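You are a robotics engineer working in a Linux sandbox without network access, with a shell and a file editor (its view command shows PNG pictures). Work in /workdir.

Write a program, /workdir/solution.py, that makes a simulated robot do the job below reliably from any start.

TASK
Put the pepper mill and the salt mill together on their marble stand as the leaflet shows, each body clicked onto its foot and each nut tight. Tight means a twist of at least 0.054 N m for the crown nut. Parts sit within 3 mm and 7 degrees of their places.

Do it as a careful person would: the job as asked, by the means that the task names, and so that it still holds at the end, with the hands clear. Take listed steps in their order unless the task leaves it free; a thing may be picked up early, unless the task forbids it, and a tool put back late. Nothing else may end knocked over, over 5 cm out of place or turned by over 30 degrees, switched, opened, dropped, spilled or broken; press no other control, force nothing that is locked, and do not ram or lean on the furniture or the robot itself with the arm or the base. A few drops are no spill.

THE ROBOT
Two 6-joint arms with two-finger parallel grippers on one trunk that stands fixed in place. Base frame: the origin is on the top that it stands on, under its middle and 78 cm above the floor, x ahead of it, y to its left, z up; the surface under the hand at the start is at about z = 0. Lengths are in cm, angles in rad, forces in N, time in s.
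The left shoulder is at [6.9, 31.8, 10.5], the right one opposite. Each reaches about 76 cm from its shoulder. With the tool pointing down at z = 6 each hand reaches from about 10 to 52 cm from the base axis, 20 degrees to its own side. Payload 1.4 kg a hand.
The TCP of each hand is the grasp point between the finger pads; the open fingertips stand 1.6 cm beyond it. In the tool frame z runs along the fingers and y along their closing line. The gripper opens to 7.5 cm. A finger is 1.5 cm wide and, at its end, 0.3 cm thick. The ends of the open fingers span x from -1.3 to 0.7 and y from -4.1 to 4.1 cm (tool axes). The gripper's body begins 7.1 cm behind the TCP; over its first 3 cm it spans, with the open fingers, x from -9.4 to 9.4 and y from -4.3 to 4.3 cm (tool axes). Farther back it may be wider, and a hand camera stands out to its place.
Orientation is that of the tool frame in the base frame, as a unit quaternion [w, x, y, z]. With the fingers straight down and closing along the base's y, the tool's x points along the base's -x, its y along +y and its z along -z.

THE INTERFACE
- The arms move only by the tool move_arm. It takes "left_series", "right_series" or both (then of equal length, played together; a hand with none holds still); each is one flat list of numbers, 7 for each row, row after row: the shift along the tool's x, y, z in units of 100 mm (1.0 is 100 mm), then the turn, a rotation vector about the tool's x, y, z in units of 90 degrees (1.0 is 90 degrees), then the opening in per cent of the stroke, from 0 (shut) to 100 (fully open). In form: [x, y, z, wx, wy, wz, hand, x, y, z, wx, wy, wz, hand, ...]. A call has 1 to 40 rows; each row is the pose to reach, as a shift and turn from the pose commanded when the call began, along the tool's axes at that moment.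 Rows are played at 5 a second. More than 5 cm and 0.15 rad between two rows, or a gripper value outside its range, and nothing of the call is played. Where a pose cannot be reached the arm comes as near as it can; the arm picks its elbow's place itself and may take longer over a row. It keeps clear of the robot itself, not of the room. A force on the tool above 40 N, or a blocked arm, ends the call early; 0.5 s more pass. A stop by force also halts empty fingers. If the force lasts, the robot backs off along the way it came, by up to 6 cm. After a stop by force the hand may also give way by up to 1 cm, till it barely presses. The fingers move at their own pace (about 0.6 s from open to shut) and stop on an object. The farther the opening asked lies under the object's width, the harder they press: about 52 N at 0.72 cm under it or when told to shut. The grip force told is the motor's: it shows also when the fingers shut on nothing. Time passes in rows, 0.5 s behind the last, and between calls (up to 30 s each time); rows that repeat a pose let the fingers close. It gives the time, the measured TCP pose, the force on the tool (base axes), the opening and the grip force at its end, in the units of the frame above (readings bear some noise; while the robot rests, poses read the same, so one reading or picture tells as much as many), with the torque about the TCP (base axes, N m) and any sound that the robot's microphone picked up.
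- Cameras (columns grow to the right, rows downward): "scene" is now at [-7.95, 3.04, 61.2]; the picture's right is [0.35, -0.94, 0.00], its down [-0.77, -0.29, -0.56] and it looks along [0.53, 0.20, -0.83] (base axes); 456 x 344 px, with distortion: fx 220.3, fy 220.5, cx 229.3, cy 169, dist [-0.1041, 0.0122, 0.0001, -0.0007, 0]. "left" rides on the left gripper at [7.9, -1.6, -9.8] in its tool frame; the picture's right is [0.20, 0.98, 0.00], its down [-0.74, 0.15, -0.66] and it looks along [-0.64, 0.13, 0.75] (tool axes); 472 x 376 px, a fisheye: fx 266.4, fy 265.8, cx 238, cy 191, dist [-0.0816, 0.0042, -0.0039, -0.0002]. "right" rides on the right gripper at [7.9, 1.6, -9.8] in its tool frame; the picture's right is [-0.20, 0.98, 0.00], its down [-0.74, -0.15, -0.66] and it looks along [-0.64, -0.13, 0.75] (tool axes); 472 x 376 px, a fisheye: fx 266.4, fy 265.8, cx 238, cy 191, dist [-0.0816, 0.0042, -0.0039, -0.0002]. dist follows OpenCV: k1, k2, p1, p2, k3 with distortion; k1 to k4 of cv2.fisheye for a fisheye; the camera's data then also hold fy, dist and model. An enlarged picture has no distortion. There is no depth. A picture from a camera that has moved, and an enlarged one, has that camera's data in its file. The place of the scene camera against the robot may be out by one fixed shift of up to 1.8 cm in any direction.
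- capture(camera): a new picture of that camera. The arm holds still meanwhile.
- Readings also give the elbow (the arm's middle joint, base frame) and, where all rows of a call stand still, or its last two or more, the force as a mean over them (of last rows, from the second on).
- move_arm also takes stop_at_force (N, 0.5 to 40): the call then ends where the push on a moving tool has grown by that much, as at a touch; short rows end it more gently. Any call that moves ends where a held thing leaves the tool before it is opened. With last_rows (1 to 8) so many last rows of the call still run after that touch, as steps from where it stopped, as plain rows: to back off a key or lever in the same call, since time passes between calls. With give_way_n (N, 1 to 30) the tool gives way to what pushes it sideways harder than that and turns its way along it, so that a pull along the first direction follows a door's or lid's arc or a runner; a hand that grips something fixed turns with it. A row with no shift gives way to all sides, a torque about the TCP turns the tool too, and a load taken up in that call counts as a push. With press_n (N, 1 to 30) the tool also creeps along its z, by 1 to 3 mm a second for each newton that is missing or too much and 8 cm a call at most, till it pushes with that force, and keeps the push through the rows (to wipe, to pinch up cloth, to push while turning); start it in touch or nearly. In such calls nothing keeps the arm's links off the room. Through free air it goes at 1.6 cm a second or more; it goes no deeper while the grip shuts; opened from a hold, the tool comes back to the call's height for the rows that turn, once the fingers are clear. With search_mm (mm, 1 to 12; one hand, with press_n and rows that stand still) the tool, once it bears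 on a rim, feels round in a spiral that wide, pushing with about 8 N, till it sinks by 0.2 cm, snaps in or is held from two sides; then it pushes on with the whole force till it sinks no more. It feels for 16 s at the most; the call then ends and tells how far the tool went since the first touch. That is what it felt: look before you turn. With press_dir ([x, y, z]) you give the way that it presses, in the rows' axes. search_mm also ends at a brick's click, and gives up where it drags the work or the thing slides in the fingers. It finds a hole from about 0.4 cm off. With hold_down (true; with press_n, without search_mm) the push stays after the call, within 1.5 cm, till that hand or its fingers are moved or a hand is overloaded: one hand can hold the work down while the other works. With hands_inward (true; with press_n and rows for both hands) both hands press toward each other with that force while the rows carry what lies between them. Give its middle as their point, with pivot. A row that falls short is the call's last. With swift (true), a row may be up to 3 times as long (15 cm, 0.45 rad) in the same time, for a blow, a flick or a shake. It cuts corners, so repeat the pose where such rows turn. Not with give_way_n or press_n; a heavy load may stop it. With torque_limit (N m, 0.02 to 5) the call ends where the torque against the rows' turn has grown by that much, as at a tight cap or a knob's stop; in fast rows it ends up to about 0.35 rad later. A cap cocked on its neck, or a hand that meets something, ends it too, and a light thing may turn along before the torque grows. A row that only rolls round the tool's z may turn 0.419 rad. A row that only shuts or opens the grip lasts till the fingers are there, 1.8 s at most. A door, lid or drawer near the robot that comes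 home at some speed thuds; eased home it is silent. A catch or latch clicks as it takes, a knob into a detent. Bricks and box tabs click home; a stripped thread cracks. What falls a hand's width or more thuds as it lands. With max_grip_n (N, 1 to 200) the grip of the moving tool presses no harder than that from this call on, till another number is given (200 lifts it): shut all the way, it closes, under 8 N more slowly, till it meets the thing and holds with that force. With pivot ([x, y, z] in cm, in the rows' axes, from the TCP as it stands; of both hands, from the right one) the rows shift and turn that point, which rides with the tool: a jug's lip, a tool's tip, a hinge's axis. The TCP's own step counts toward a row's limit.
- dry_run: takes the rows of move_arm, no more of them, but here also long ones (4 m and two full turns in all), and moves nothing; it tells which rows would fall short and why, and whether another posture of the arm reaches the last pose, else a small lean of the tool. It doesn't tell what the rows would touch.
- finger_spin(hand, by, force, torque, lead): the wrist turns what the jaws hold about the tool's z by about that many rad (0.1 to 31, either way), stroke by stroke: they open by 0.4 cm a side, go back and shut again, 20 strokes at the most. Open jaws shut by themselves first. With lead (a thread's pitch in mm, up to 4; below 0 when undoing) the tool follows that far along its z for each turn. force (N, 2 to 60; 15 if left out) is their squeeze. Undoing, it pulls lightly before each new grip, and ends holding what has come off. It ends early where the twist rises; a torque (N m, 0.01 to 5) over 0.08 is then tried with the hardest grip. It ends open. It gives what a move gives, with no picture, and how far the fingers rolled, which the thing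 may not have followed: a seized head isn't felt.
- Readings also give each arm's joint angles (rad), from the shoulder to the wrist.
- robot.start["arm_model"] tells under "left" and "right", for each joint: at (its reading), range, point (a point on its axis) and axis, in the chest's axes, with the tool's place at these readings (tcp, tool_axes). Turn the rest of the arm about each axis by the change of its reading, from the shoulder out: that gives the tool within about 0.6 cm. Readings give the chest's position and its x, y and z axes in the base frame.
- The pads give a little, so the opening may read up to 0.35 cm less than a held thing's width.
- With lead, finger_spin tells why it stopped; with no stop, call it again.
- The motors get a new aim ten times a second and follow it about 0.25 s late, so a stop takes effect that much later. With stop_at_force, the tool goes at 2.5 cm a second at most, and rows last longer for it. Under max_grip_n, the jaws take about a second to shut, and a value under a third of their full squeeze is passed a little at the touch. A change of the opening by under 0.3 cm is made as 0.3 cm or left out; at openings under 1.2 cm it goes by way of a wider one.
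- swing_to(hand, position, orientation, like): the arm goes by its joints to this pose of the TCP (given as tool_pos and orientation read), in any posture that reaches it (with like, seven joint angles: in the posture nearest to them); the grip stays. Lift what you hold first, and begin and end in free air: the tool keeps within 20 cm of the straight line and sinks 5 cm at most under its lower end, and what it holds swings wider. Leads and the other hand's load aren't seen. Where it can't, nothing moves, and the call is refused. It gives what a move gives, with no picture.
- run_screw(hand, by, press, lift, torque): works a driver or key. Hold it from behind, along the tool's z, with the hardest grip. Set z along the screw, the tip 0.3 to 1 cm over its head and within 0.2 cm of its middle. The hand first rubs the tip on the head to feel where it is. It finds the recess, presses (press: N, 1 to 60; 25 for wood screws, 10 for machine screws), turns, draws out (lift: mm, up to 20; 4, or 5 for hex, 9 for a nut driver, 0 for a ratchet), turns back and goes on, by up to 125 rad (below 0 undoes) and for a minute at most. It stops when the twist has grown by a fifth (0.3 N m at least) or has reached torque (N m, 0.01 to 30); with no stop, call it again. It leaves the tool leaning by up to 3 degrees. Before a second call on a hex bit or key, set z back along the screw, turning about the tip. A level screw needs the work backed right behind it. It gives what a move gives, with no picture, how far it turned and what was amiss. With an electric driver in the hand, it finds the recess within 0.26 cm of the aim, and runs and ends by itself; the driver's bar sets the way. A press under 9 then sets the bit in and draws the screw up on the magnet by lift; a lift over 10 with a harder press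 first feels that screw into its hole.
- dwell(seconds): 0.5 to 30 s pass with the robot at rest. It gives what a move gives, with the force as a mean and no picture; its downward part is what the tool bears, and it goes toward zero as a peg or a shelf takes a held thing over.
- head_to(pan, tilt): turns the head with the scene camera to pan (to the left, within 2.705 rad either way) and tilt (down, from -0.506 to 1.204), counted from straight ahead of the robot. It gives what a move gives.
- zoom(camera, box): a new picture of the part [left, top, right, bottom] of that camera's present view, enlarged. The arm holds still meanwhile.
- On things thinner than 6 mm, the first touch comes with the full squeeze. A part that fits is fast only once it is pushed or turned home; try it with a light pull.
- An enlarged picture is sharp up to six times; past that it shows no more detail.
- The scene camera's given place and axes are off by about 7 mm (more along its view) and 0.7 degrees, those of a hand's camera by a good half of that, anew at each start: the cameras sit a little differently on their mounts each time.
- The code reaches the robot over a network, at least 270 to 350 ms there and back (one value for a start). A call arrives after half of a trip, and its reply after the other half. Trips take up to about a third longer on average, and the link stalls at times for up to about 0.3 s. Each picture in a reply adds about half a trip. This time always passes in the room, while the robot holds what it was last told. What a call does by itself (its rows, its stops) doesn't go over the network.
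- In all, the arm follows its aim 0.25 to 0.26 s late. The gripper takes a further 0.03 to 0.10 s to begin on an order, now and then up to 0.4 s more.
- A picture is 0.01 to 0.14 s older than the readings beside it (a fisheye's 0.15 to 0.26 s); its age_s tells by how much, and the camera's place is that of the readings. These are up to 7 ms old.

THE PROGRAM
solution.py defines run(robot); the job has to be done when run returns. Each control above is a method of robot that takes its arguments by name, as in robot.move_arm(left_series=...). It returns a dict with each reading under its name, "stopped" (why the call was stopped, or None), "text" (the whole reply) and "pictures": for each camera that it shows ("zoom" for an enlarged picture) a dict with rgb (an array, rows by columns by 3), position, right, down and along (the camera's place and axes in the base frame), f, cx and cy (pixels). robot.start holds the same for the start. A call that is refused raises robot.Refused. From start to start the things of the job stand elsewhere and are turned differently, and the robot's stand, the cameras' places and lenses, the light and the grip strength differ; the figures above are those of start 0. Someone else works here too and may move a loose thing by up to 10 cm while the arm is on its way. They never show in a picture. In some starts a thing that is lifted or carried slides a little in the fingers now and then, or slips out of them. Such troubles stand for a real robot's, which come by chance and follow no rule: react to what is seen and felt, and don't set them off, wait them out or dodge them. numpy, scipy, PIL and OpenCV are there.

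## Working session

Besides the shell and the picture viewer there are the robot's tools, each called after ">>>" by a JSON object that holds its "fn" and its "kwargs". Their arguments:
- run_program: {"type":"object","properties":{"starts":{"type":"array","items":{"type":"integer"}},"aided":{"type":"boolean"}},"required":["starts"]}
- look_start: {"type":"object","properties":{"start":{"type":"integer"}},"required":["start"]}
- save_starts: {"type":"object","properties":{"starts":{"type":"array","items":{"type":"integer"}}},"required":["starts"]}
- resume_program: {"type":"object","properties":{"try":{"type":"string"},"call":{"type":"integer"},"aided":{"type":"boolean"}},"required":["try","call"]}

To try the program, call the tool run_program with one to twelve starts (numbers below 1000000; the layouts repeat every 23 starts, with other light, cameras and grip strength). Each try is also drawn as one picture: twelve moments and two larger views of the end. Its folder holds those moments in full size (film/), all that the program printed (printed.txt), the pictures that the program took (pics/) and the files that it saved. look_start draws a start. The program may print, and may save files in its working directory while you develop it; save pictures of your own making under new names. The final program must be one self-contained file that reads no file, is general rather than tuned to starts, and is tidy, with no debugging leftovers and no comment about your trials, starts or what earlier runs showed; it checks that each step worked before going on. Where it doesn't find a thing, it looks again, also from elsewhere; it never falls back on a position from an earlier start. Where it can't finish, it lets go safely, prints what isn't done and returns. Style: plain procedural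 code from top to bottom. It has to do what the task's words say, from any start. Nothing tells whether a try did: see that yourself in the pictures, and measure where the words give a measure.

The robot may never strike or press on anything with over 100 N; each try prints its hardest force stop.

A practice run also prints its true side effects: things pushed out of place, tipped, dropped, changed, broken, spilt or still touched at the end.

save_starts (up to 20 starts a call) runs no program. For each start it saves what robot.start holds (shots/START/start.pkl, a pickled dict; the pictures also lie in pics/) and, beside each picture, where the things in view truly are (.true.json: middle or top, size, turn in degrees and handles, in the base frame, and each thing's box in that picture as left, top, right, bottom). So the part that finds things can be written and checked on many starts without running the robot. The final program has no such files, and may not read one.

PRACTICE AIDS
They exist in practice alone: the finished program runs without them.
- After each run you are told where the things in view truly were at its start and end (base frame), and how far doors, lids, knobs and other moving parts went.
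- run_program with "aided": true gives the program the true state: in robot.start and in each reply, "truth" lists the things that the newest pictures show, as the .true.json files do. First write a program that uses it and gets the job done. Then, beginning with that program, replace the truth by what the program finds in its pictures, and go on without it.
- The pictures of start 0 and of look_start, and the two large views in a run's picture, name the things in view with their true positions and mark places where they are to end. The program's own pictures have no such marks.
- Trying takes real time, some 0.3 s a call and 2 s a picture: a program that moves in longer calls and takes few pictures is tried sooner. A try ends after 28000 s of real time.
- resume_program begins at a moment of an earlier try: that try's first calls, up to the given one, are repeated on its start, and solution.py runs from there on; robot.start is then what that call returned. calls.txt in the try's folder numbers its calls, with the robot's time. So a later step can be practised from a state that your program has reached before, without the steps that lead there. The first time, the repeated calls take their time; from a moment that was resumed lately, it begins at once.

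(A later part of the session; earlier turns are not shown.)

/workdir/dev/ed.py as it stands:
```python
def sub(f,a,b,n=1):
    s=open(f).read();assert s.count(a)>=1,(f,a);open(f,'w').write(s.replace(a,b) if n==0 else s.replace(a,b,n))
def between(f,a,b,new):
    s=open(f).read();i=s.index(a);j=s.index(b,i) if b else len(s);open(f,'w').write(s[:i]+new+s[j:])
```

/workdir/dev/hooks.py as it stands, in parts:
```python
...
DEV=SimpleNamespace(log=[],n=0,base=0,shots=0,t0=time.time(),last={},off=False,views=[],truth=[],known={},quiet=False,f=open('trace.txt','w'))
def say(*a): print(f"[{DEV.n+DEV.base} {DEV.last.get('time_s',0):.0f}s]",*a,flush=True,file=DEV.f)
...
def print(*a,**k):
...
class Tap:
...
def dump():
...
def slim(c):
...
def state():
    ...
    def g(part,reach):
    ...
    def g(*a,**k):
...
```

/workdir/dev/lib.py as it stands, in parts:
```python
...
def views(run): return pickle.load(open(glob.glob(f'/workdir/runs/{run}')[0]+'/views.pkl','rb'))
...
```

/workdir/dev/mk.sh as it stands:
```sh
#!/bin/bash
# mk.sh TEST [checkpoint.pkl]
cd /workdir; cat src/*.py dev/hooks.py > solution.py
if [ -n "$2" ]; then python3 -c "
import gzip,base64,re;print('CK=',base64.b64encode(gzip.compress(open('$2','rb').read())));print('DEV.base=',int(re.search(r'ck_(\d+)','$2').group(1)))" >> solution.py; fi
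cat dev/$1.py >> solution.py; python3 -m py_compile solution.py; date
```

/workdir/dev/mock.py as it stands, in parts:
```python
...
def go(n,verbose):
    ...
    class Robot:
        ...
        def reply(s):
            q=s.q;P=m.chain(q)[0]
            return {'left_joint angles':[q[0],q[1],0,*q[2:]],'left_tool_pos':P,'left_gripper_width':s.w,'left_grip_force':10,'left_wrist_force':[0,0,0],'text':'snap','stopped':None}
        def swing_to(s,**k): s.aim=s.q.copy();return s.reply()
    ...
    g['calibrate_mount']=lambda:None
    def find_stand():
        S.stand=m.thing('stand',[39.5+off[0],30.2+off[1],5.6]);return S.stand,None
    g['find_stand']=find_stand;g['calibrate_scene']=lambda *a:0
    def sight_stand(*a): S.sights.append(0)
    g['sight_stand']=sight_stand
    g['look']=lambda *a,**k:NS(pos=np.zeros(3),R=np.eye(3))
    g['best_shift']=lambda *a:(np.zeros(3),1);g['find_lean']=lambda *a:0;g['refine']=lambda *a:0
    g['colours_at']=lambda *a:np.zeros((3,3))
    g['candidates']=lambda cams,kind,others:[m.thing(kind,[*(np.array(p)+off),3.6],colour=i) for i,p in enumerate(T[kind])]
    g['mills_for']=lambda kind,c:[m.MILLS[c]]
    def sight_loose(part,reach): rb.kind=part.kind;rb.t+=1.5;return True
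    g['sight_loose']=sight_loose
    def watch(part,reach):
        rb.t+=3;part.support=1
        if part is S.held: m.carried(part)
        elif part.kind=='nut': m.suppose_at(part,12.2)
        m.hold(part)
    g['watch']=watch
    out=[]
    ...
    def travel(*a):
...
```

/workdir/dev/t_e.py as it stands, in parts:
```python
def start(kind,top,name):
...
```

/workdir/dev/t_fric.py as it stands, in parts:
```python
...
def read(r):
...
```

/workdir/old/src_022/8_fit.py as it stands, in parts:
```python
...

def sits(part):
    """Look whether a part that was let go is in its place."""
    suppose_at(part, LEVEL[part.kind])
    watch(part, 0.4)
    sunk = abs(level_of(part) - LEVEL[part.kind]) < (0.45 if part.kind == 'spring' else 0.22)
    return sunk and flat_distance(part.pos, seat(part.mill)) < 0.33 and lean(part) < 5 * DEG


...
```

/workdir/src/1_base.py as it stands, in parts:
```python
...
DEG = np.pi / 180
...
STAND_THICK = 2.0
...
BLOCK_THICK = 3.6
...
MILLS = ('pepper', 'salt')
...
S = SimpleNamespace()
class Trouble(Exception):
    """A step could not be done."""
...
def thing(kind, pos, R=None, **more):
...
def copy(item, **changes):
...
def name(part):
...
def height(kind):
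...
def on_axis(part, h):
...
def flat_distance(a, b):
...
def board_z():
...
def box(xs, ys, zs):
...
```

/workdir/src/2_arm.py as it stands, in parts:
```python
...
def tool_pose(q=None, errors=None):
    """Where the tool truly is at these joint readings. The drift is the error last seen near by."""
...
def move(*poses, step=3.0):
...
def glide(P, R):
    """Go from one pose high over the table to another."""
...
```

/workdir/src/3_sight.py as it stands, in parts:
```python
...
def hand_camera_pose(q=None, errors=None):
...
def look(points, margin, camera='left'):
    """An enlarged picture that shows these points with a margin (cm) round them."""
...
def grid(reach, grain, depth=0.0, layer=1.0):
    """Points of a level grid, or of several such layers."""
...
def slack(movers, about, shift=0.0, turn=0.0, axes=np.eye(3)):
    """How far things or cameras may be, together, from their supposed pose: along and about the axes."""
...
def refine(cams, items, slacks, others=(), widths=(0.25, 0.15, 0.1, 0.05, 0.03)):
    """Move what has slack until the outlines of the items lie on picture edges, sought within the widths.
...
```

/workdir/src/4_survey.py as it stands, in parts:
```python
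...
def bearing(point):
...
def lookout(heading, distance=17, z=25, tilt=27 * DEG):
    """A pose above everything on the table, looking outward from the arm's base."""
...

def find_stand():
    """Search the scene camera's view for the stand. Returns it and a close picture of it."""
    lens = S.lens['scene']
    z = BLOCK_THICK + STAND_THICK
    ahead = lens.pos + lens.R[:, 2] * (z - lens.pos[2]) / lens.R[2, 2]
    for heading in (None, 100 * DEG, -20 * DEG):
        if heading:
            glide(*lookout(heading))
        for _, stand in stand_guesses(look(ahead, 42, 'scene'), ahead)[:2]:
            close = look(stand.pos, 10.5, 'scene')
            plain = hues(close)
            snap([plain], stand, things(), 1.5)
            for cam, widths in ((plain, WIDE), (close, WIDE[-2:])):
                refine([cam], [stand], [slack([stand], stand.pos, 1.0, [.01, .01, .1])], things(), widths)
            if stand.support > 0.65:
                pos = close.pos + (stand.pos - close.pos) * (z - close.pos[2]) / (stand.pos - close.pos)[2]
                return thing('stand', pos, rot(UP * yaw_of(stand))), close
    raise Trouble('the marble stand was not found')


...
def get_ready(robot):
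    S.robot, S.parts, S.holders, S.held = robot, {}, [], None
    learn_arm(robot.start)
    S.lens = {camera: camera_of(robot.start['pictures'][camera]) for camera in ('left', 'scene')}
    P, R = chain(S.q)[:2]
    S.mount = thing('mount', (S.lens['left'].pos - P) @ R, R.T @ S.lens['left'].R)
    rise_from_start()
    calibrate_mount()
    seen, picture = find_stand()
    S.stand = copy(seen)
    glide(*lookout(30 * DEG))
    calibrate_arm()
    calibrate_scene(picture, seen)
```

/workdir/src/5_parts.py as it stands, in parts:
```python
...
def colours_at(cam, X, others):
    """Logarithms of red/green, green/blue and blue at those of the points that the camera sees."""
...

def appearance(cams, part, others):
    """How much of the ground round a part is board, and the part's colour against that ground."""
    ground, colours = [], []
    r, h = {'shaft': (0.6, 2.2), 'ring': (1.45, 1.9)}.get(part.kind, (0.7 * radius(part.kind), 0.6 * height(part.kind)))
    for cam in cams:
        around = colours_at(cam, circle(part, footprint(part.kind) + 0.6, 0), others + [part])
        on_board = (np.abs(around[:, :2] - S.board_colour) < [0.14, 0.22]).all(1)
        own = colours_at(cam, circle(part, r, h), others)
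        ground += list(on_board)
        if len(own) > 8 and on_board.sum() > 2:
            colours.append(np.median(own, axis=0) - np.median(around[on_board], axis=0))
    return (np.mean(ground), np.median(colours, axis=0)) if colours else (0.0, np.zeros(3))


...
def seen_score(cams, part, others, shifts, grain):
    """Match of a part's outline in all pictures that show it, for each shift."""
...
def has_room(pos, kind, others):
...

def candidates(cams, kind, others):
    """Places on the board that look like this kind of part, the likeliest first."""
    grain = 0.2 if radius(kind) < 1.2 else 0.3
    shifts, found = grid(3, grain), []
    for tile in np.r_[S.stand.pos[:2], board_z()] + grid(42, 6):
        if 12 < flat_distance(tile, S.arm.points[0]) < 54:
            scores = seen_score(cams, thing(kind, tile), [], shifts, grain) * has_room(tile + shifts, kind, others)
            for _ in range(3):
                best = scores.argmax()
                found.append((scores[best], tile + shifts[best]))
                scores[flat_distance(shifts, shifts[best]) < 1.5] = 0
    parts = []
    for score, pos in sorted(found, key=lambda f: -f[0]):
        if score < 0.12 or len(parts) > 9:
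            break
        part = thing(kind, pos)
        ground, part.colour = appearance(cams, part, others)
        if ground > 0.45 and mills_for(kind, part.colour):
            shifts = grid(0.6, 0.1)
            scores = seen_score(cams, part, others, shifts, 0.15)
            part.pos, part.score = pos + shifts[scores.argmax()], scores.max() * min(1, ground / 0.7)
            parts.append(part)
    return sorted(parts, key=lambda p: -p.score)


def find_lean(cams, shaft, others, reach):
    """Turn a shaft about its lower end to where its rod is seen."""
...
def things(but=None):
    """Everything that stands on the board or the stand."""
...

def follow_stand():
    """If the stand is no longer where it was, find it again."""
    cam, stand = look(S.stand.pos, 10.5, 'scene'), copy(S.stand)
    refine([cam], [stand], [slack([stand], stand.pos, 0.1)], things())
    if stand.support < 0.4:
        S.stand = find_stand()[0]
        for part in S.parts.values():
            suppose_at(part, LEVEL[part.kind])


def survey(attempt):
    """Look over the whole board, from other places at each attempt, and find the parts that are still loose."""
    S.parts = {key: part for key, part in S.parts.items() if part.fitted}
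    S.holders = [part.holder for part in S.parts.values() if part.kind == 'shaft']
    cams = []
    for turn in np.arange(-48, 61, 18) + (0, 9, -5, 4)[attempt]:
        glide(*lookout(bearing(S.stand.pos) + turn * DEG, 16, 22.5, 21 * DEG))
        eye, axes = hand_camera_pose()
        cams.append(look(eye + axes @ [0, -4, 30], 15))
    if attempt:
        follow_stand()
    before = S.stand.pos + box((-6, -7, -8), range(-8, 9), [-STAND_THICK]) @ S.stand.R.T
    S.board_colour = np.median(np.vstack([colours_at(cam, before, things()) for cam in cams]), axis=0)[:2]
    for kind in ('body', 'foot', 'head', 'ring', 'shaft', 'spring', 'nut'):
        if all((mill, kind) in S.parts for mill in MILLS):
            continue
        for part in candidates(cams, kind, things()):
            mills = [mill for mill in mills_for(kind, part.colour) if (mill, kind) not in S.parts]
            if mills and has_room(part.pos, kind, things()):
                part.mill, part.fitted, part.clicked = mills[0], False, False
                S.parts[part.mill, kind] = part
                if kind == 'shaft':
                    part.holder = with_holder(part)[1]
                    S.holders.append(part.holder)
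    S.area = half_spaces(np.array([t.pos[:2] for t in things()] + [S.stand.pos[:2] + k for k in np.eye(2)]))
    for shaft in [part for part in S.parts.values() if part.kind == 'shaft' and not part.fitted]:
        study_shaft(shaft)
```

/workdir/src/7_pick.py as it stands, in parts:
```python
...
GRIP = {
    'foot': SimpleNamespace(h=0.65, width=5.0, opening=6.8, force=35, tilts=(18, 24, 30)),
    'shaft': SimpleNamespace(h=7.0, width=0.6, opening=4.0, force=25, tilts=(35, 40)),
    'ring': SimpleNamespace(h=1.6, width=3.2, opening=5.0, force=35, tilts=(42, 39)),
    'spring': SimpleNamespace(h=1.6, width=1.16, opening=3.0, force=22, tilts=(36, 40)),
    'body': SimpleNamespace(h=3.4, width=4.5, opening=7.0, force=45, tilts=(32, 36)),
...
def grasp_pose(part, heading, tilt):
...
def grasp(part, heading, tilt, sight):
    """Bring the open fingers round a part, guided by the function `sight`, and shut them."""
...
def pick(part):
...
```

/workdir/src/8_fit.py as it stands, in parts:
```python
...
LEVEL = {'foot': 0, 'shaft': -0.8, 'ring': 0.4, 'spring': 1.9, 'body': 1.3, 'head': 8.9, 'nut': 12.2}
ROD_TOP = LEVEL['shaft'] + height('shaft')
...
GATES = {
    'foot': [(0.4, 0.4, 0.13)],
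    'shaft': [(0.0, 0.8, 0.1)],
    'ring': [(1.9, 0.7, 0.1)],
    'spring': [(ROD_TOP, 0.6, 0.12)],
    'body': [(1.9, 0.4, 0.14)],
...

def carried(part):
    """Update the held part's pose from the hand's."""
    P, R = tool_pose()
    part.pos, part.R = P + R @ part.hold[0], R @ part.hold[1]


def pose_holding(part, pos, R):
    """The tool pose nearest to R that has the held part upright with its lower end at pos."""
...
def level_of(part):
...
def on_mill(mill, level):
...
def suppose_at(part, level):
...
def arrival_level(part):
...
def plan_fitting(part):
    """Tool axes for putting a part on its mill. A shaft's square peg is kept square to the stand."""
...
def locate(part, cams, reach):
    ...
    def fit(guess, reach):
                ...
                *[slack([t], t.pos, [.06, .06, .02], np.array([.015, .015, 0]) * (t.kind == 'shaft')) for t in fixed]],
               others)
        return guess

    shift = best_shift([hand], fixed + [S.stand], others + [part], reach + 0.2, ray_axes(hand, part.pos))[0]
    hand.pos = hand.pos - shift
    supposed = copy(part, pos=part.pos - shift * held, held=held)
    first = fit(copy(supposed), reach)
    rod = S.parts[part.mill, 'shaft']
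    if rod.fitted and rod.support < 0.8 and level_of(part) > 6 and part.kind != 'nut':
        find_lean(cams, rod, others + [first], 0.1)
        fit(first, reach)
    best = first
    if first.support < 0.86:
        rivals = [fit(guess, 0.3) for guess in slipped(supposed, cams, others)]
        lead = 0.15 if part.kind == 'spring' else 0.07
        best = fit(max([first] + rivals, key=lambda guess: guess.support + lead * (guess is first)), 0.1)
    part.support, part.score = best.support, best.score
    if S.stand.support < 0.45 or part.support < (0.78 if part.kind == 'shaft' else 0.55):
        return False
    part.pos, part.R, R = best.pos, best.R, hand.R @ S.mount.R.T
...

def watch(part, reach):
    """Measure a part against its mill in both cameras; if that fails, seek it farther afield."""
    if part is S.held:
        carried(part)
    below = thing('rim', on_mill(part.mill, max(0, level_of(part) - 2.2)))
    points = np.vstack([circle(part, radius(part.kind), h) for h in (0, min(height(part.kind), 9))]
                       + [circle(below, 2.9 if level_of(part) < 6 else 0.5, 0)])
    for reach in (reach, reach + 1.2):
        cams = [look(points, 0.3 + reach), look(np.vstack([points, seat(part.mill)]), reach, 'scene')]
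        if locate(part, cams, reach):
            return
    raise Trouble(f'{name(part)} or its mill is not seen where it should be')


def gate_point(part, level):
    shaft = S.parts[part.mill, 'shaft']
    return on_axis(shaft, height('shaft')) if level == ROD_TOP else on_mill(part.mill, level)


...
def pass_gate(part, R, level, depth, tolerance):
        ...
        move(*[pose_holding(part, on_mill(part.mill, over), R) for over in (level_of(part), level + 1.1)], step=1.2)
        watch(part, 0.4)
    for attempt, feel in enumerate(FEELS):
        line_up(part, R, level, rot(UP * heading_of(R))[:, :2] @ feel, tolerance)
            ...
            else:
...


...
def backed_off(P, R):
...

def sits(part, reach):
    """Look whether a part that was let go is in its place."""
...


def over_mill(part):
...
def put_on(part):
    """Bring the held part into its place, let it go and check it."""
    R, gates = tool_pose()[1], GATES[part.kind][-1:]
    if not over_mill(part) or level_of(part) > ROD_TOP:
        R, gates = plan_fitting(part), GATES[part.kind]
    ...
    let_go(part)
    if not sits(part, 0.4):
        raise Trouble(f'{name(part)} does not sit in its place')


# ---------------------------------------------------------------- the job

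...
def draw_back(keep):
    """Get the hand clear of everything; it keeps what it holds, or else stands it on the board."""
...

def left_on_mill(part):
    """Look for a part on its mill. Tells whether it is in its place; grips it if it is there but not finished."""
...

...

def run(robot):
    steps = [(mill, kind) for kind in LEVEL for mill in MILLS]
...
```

```bash
cd /workdir; cat > /tmp/e4.py <<'E'
exec(open('dev/ed.py').read())
f='src/8_fit.py'
sub(f,'''    rod = S.parts[part.mill, 'shaft']
    if rod.fitted and rod.support < 0.8 and level_of(part) > 6 and part.kind != 'nut':
        find_lean(cams, rod, others + [first], 0.1)
        fit(first, reach)
''','''    for rod in fixed:
        if rod.kind == 'shaft' and rod.support < 0.8 and level_of(part) > 6 and part.kind != 'nut':
            find_lean(cams, rod, others + [first], 0.1)
            fit(first, reach)
''')
sub(f,'''    shaft = S.parts[part.mill, 'shaft']
    return on_axis(shaft, height('shaft')) if level == ROD_TOP else on_mill(part.mill, level)''',
'''    return on_axis(S.parts[part.mill, 'shaft'], height('shaft')) if level == ROD_TOP else on_mill(part.mill, level)''')
sub(f,"def sits(part, reach):","def sits(part):")
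sub(f,"    watch(part, reach)\n    sunk","    watch(part, 0.4)\n    sunk")
sub(f,"if not sits(part, 0.4):","if not sits(part):")
sub(f,'''    R, gates = tool_pose()[1], GATES[part.kind][-1:]
''','''    carried(part)
    R, gates = tool_pose()[1], GATES[part.kind][-1:]
''')
between(f,"def left_on_mill","def run(",'''def take_again(part):
    """Grip a part that was left on its mill unfinished."""
    heading, tilt, part.fitting = part.fitting, GRIP[part.kind].tilts[0] * DEG, None
    suppose_at(part, LEVEL[part.kind])
    travel(*backed_off(*grasp_pose(part, heading, tilt)), GRIP[part.kind].opening)
    watch(part, 0.8)
    move(grasp_pose(part, heading, tilt), step=1.5)
    grasp(part, heading, tilt, watch)


def fetch(mill, kind, attempt):
    """Get a part into the hand, from wherever it is."""
    part = S.parts.get((mill, kind))
    if part and part.fitting is not None and over_mill(part):
        return take_again(part)
    if attempt or not part:
        survey(attempt)
    if (mill, kind) not in S.parts:
        raise Trouble(f'the {mill} {kind} was not found')
    pick(S.parts[mill, kind])


def install(mill, kind):
    for attempt in range(6):
        try:
            if attempt:
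                draw_back(keep=attempt % 3)
                follow_stand()
            if not S.held:
                fetch(mill, kind, attempt)
            return put_on(S.held)
        except (Trouble, S.robot.Refused) as trouble:
            print(f'{trouble}; trying again')
    raise Trouble(f'the {mill} {kind} could not be fitted')


''')
sub(f,'''        raise Trouble(f'{name(part)} does not sit in its place')
''','''        raise Trouble(f'{name(part)} does not sit in its place')
    suppose_at(part, LEVEL[part.kind])
    part.fitted = True
''')
f='src/4_survey.py'
sub(f,'''def find_stand():
    """Search the scene camera's view for the stand. Returns it and a close picture of it."""
    lens = S.lens['scene']
    z = BLOCK_THICK + STAND_THICK
''','''def find_stand(z):
    """Search the scene camera's view for the stand, whose top is at z. Returns it and a close picture of it."""
    lens = S.lens['scene']
''')
sub(f,"seen, picture = find_stand()","seen, picture = find_stand(BLOCK_THICK + STAND_THICK)")
f='src/5_parts.py'
sub(f,"part.mill, part.fitted, part.clicked = mills[0], False, False","part.mill, part.fitted, part.clicked, part.fitting = mills[0], False, False, None")
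between(f,"def follow_stand","def survey",'''def follow_stand():
    """If the stand is no longer where it was, find it again."""
    travel(*lookout(bearing(S.stand.pos) + 60 * DEG))
    cam, stand = look(S.stand.pos, 10.5, 'scene'), copy(S.stand)
    refine([cam], [stand], [slack([stand], stand.pos, 0.1)], things())
    if stand.support < 0.4:
        S.stand = find_stand(S.stand.pos[2])[0]
        for part in S.parts.values():
            if part.fitted:
                suppose_at(part, LEVEL[part.kind])


def board_tiles(cams):
    """The middles of those 6 cm squares within reach that show some of the board."""
    before = S.stand.pos + box((-6, -7, -8), range(-8, 9), [-STAND_THICK]) @ S.stand.R.T
    S.board_colour = np.median(np.vstack([colours_at(cam, before, things()) for cam in cams]), axis=0)[:2]
    tiles = []
    for tile in np.r_[S.stand.pos[:2], board_z()] + grid(42, 6):
        colours = np.vstack([colours_at(cam, tile + grid(4, 1), ()) for cam in cams])
        if 12 < flat_distance(tile, S.arm.points[0]) < 54 and is_board(colours).sum() > 0.12 * len(colours):
            tiles.append(tile)
    return tiles


''')
sub(f,"(0, 9, -5, 4)[attempt]","(0, 9, -5, 4, -9, 6)[attempt]")
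sub(f,'''    if attempt:
        follow_stand()
    before = S.stand.pos + box((-6, -7, -8), range(-8, 9), [-STAND_THICK]) @ S.stand.R.T
    S.board_colour = np.median(np.vstack([colours_at(cam, before, things()) for cam in cams]), axis=0)[:2]
''','''    tiles = board_tiles(cams)
''')
sub(f,"candidates(cams, kind, things())","candidates(cams, tiles, kind, things())")
sub(f,"def candidates(cams, kind, others):","def candidates(cams, tiles, kind, others):")
sub(f,'''    for tile in np.r_[S.stand.pos[:2], board_z()] + grid(42, 6):
        if 12 < flat_distance(tile, S.arm.points[0]) < 54:
            scores = seen_score(cams, thing(kind, tile), [], shifts, grain) * has_room(tile + shifts, kind, others)
            for _ in range(3):
                best = scores.argmax()
                found.append((scores[best], tile + shifts[best]))
                scores[flat_distance(shifts, shifts[best]) < 1.5] = 0
''','''    for tile in tiles:
        scores = seen_score(cams, thing(kind, tile), [], shifts, grain) * has_room(tile + shifts, kind, others)
        for _ in range(3):
            best = scores.argmax()
            found.append((scores[best], tile + shifts[best]))
            scores[flat_distance(shifts, shifts[best]) < 1.5] = 0
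''')
sub(f,"        on_board = (np.abs(around[:, :2] - S.board_colour) < [0.14, 0.22]).all(1)\n","        on_board = is_board(around)\n")
sub(f,"def appearance(","def is_board(colours):\n    return (np.abs(colours[:, :2] - S.board_colour) < [0.14, 0.22]).all(1)\n\n\ndef appearance(")
f='dev/mock.py'
sub(f,"'left_wrist_force':[0,0,0],","'left_wrist_force':[0,0,0],'left_wrist_torque':[0,0,0],")
sub(f,"def find_stand():","def find_stand(z):")
sub(f,"S.sights.append(0)","S.sights.append(0);return True")
sub(f,"lambda cams,kind,others:","lambda cams,tiles,kind,others:")
sub(f,"    g['colours_at']=lambda *a:np.zeros((3,3))\n","    g['board_tiles']=lambda *a:[]\n")
sub(f,"        elif part.kind=='nut': m.suppose_at(part,12.2)\n","        elif part.kind=='nut': m.suppose_at(part,12.2)\n        if part is S.held: return\n")
E
python3 /tmp/e4.py; cd dev; export OMP_NUM_THREADS=1; (python3 mock.py 0v 6 11 > m1.txt 2>&1 &  python3 mock.py 8v 2 15 21 > m2.txt 2>&1; wait); cat m1.txt m2.txt
```

```text
0 [0. 0.] Both mills are assembled.

 pfoot    turn  -36 tilt 18 gap 1.8 z23 | fit  -21 room 0.54 gap 0.8 z14 
 sfoot    turn   24 tilt 24 gap 2.4 z15 | fit  -28 room 0.52 gap 0.9 z18 
 pshaft   turn  -24 tilt 35 gap 2.3 z20 | fit   -4 room 0.50 gap 5.0 z18 
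 sshaft   turn    0 tilt 35 gap 4.1 z22 | fit  -27 room 0.51 gap 3.5 z19 
 pring    turn   60 tilt 42 gap 2.3 z23 | fit  -21 room 0.48 gap 1.7 z25 
 sring    turn  -72 tilt 42 gap 2.6 z27 | fit  -28 room 0.47 gap 1.7 z26 
 pspring  turn   24 tilt 36 gap 2.3 z27 | fit  -21 room 0.36 gap 2.8 z24 
 sspring  turn    0 tilt 36 gap 2.4 z16 | fit  -28 room 0.42 gap 2.8 z24 
 pbody    turn    0 tilt 32 gap 2.1 z21 | fit  -21 room 0.15 gap 3.4 z26 
 sbody    turn   24 tilt 32 gap 2.5 z30 | fit   -8 room 0.26 gap 2.2 z26 
 phead    turn  -36 tilt 25 gap 3.9 z30 | fit  -21 room 0.17 gap 3.0 z23 
 shead    turn  -48 tilt 25 gap 4.5 z27 | fit  -28 room 0.21 gap 2.5 z24 
 pnut     turn  -60 tilt 24 gap 2.5 z26 | fit  -21 room 0.17 gap 4.8 z23 ft 44 ft -44 
 snut     turn  -48 tilt 24 gap 5.7 z23 | fit  -28 room 0.21 gap 4.9 z25 ft 44 ft -44 z25
   sim 695 calls 157 cpu 35
6 [ 0. -5.] Both mills are assembled.
   sim 696 calls 157 cpu 36
11 [-5.  0.] Both mills are assembled.
   sim 728 calls 158 cpu 46
8 [  0. -10.] Both mills are assembled.

 pfoot    turn  -12 tilt 18 gap 1.7 z23 | fit  -28 room 0.51 gap 0.9 z16 
 sfoot    turn   48 tilt 24 gap 2.5 z15 | fit  -44 room 0.59 gap 0.8 z16 
 pshaft   turn  -12 tilt 35 gap 2.2 z22 | fit   -6 room 0.50 gap 4.8 z18 
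 sshaft   turn    0 tilt 35 gap 3.2 z23 | fit  -40 room 0.59 gap 2.0 z20 
 pring    turn   72 tilt 42 gap 2.3 z23 | fit  -29 room 0.47 gap 1.7 z26 
 sring    turn  -48 tilt 42 gap 2.6 z27 | fit  -34 room 0.55 gap 1.6 z26 
 pspring  turn  -24 tilt 36 gap 2.8 z27 | fit  -28 room 0.43 gap 2.9 z24 
 sspring  turn   24 tilt 36 gap 2.2 z16 | fit  -44 room 0.43 gap 2.0 z24 
 pbody    turn   12 tilt 32 gap 2.1 z21 | fit  -28 room 0.22 gap 3.1 z27 
 sbody    turn   36 tilt 32 gap 2.5 z29 | fit  -14 room 0.24 gap 1.9 z27 
 phead    turn  -24 tilt 25 gap 3.9 z29 | fit  -28 room 0.21 gap 3.0 z23 
 shead    turn  -36 tilt 25 gap 4.5 z26 | fit  -44 room 0.20 gap 3.2 z23 
 pnut     turn  -48 tilt 24 gap 2.5 z26 | fit  -28 room 0.21 gap 4.4 z23 ft 44 ft -44 
 snut     turn   60 tilt 24 gap 5.7 z23 | fit  -44 room 0.19 gap 4.7 z23 ft 44 ft -44 z26
   sim 699 calls 157 cpu 39
2 [-5.  5.] Both mills are assembled.
   sim 724 calls 157 cpu 40
15 [-5. -5.] Both mills are assembled.
   sim 726 calls 158 cpu 33
21 [ -5. -10.] Both mills are assembled.
   sim 730 calls 158 cpu 38
```

```bash
cd /workdir/dev; export OMP_NUM_THREADS=1; (python3 sur_r.py 022_start0 022_start2 022_start3 022_start13 022_start21 > m1.txt 2>&1 &  python3 sur_r.py 022_start10 022_start4 022_start6 022_start8 022_start11 > m2.txt 2>&1; wait); cat m1.txt m2.txt | cut -c1-330
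cat > t_drop.py <<'E'

def run(robot):
    tap=Tap(robot)
    try:
        get_ready(tap);survey(0)
        rng=np.random.default_rng(int(robot.start['pictures']['scene']['rgb'].sum())%100000)
        kinds=list(rng.permutation(['foot','ring','spring','head','nut']))+[rng.choice(['shaft','body'])]
        _play=play
        for kind in kinds:
            part=S.parts.get((rng.choice(MILLS),kind))
            if not part: continue
            try:
                pick(part);R=plan_fitting(part)
                level=arrival_level(part) if kind in('foot','shaft') else 14.9
                def dropper(aims,openings=None,**k):
                    globals()['play']=_play
                    i=int(rng.uniform(.12,.8)*len(aims));w=S.width+.35
                    S.held=None;aims=aims[:i+4]
                    say('DROP',name(part),'row',i,'at',tool_pose(aims[i])[0]-[*S.stand.pos[:2],board_z()],'from',part.home[0][:2]-S.stand.pos[:2])
                    return _play(aims,[0]*i+[w]*(len(aims)-i))
                globals()['play']=dropper
                travel(*pose_holding(part,on_mill(part.mill,level),R))
            except Trouble as t:
                say('trouble',t);globals()['play']=_play
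                draw_back(False);continue
            del S.parts[part.mill,kind]
            draw_back(False)
            cams=[];truth={}
            for turn in np.arange(-48,61,18):
                glide(*lookout(bearing(S.stand.pos)+turn*DEG,16,22.5,21*DEG))
                eye,axes=hand_camera_pose()
                cams.append(look(eye+axes@[0,-4,30],15))
                for t in DEV.truth:
                    if 'size' in t: truth[t['name'],tuple(t['centre'])]=t
            cams.append(look(S.stand.pos+[-5,7,-2],33,'scene'))
            for t in DEV.truth:
                if 'size' in t: truth[t['name'],tuple(t['centre'])]=t
            DEV.views.append(SimpleNamespace(n=DEV.n,fn='drop',key=(part.mill,kind),post=state(),truth=list(truth.values()),cams=[slim(c) for c in cams]))
            say('LANDED',kind,[(t['name'],t['centre'],t['tilt']) for t in truth.values() if (kind in t['name'] or t['tilt']>20) and 'holder' not in t['name']])
        draw_back(False)
    except Exception: say(traceback.format_exc());raise
    finally: say('real',round(time.time()-DEV.t0),'cpu',round(time.process_time()));dump()
E
cd ..; dev/mk.sh t_drop
```

```text
022_start0 14  sbody:0.3/0.34 pbody:0.1/0.32 sfoot:0.2/0.46 pfoot:0.1/0.45 phead:0.3/0.41 shead:0.5/0.38 sring:0.1/0.56 pring:0.2/0.47 pshaft:2.3/0.33(lean 21.6 true 0 s0.00) sshaft:2.1/0.32(lean 21.6 true 0 s0.00) pspring:0.3/0.37 sspring:0.2/0.37 pnut:0.2/0.44 snut:0.1/0.40 33
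022_start2 14  sbody:0.2/0.39 pbody:0.1/0.29 pfoot:0.1/0.45 sfoot:0.2/0.42 phead:0.3/0.39 shead:0.7/0.35 sring:0.2/0.49 pring:0.2/0.44 sshaft:0.1/0.42(lean 0.5 true 0 s0.88) pshaft:0.2/0.38(lean 0.3 true 0 s0.90) pspring:0.2/0.45 sspring:0.1/0.37 pnut:0.2/0.43 snut:0.1/0.40 33
022_start3 14  sbody:0.1/0.31 pbody:0.3/0.28 sfoot:0.2/0.45 pfoot:0.1/0.43 shead:0.3/0.42 phead:0.2/0.42 pring:0.1/0.49 sring:0.1/0.42 sshaft:0.2/0.33(lean 0.6 true 0 s0.91) pshaft:0.1/0.31(lean 0.4 true 0 s0.91) pspring:0.1/0.41 sspring:0.0/0.38 pnut:0.1/0.53 snut:0.1/0.47 34
022_start13 14  sbody:0.3/0.36 pbody:0.3/0.34 pfoot:0.1/0.45 sfoot:0.3/0.44 shead:0.5/0.40 phead:0.2/0.36 pring:0.1/0.48 sring:0.2/0.47 sshaft:0.3/0.33(lean 0.3 true 0 s0.94) pshaft:0.3/0.29(lean 13.6 true 14 s0.77) pspring:0.1/0.41 sspring:0.1/0.38 pnut:0.1/0.41 snut:0.1/0.35 30
022_start21 14  pbody:0.1/0.50 sbody:0.3/0.36 sfoot:0.2/0.45 pfoot:0.1/0.43 shead:0.2/0.49 phead:0.8/0.37 sring:0.1/0.52 pring:0.1/0.48 pshaft:0.2/0.35(lean 0.4 true 0 s0.93) sshaft:0.2/0.31(lean 0.5 true 0 s0.93) pspring:0.1/0.41 sspring:0.1/0.37 pnut:0.1/0.43 snut:0.2/0.34 35
022_start10 14  sbody:0.3/0.32 pbody:0.2/0.30 sfoot:0.1/0.46 pfoot:0.2/0.41 phead:0.8/0.42 shead:0.6/0.40 sring:0.1/0.61 pring:0.3/0.47 pshaft:2.5/0.36(lean 21.6 true 0 s0.00) sshaft:2.2/0.35(lean 21.6 true 0 s0.00) pspring:0.3/0.36 sspring:0.3/0.34 pnut:0.3/0.42 snut:0.3/0.38 33
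022_start4 14  sbody:0.3/0.36 pbody:0.5/0.29 pfoot:0.1/0.46 sfoot:0.1/0.45 phead:0.4/0.43 shead:0.3/0.43 sring:0.1/0.58 pring:0.4/0.50 sshaft:2.2/0.41(lean 21.6 true 0 s0.00) pshaft:2.1/0.37(lean 21.6 true 0 s0.00) pspring:0.3/0.47 sspring:0.2/0.46 pnut:0.4/0.51 snut:0.2/0.45 32
022_start6 14  sbody:0.3/0.44 pbody:0.3/0.40 sfoot:0.2/0.47 pfoot:0.2/0.44 shead:0.3/0.40 phead:0.3/0.39 sring:0.2/0.53 pring:0.3/0.48 pshaft:0.2/0.44(lean 0.5 true 0 s0.90) sshaft:0.2/0.36(lean 0.5 true 0 s0.95) pspring:0.2/0.42 sspring:0.3/0.40 pnut:0.2/0.44 snut:0.3/0.38 34
022_start8 14  pbody:0.2/0.46 sbody:0.3/0.33 sfoot:0.2/0.43 pfoot:0.1/0.42 shead:0.3/0.48 phead:0.3/0.37 sring:0.0/0.60 pring:0.3/0.45 pshaft:0.2/0.35(lean 0.4 true 0 s0.92) sshaft:0.1/0.33(lean 0.4 true 0 s0.93) pspring:0.2/0.40 sspring:0.3/0.37 pnut:0.2/0.41 snut:0.3/0.31 30
022_start11 14  pbody:0.1/0.40 sbody:0.1/0.32 sfoot:0.1/0.46 pfoot:0.1/0.44 shead:0.3/0.45 phead:0.5/0.38 sring:0.1/0.62 pring:0.2/0.44 pshaft:2.3/0.36(lean 21.6 true 0 s0.00) sshaft:2.2/0.36(lean 21.6 true 0 s0.00) pspring:0.1/0.36 sspring:0.1/0.33 pnut:0.1/0.40 snut:0.1/0.40 33
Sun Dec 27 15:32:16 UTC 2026
```

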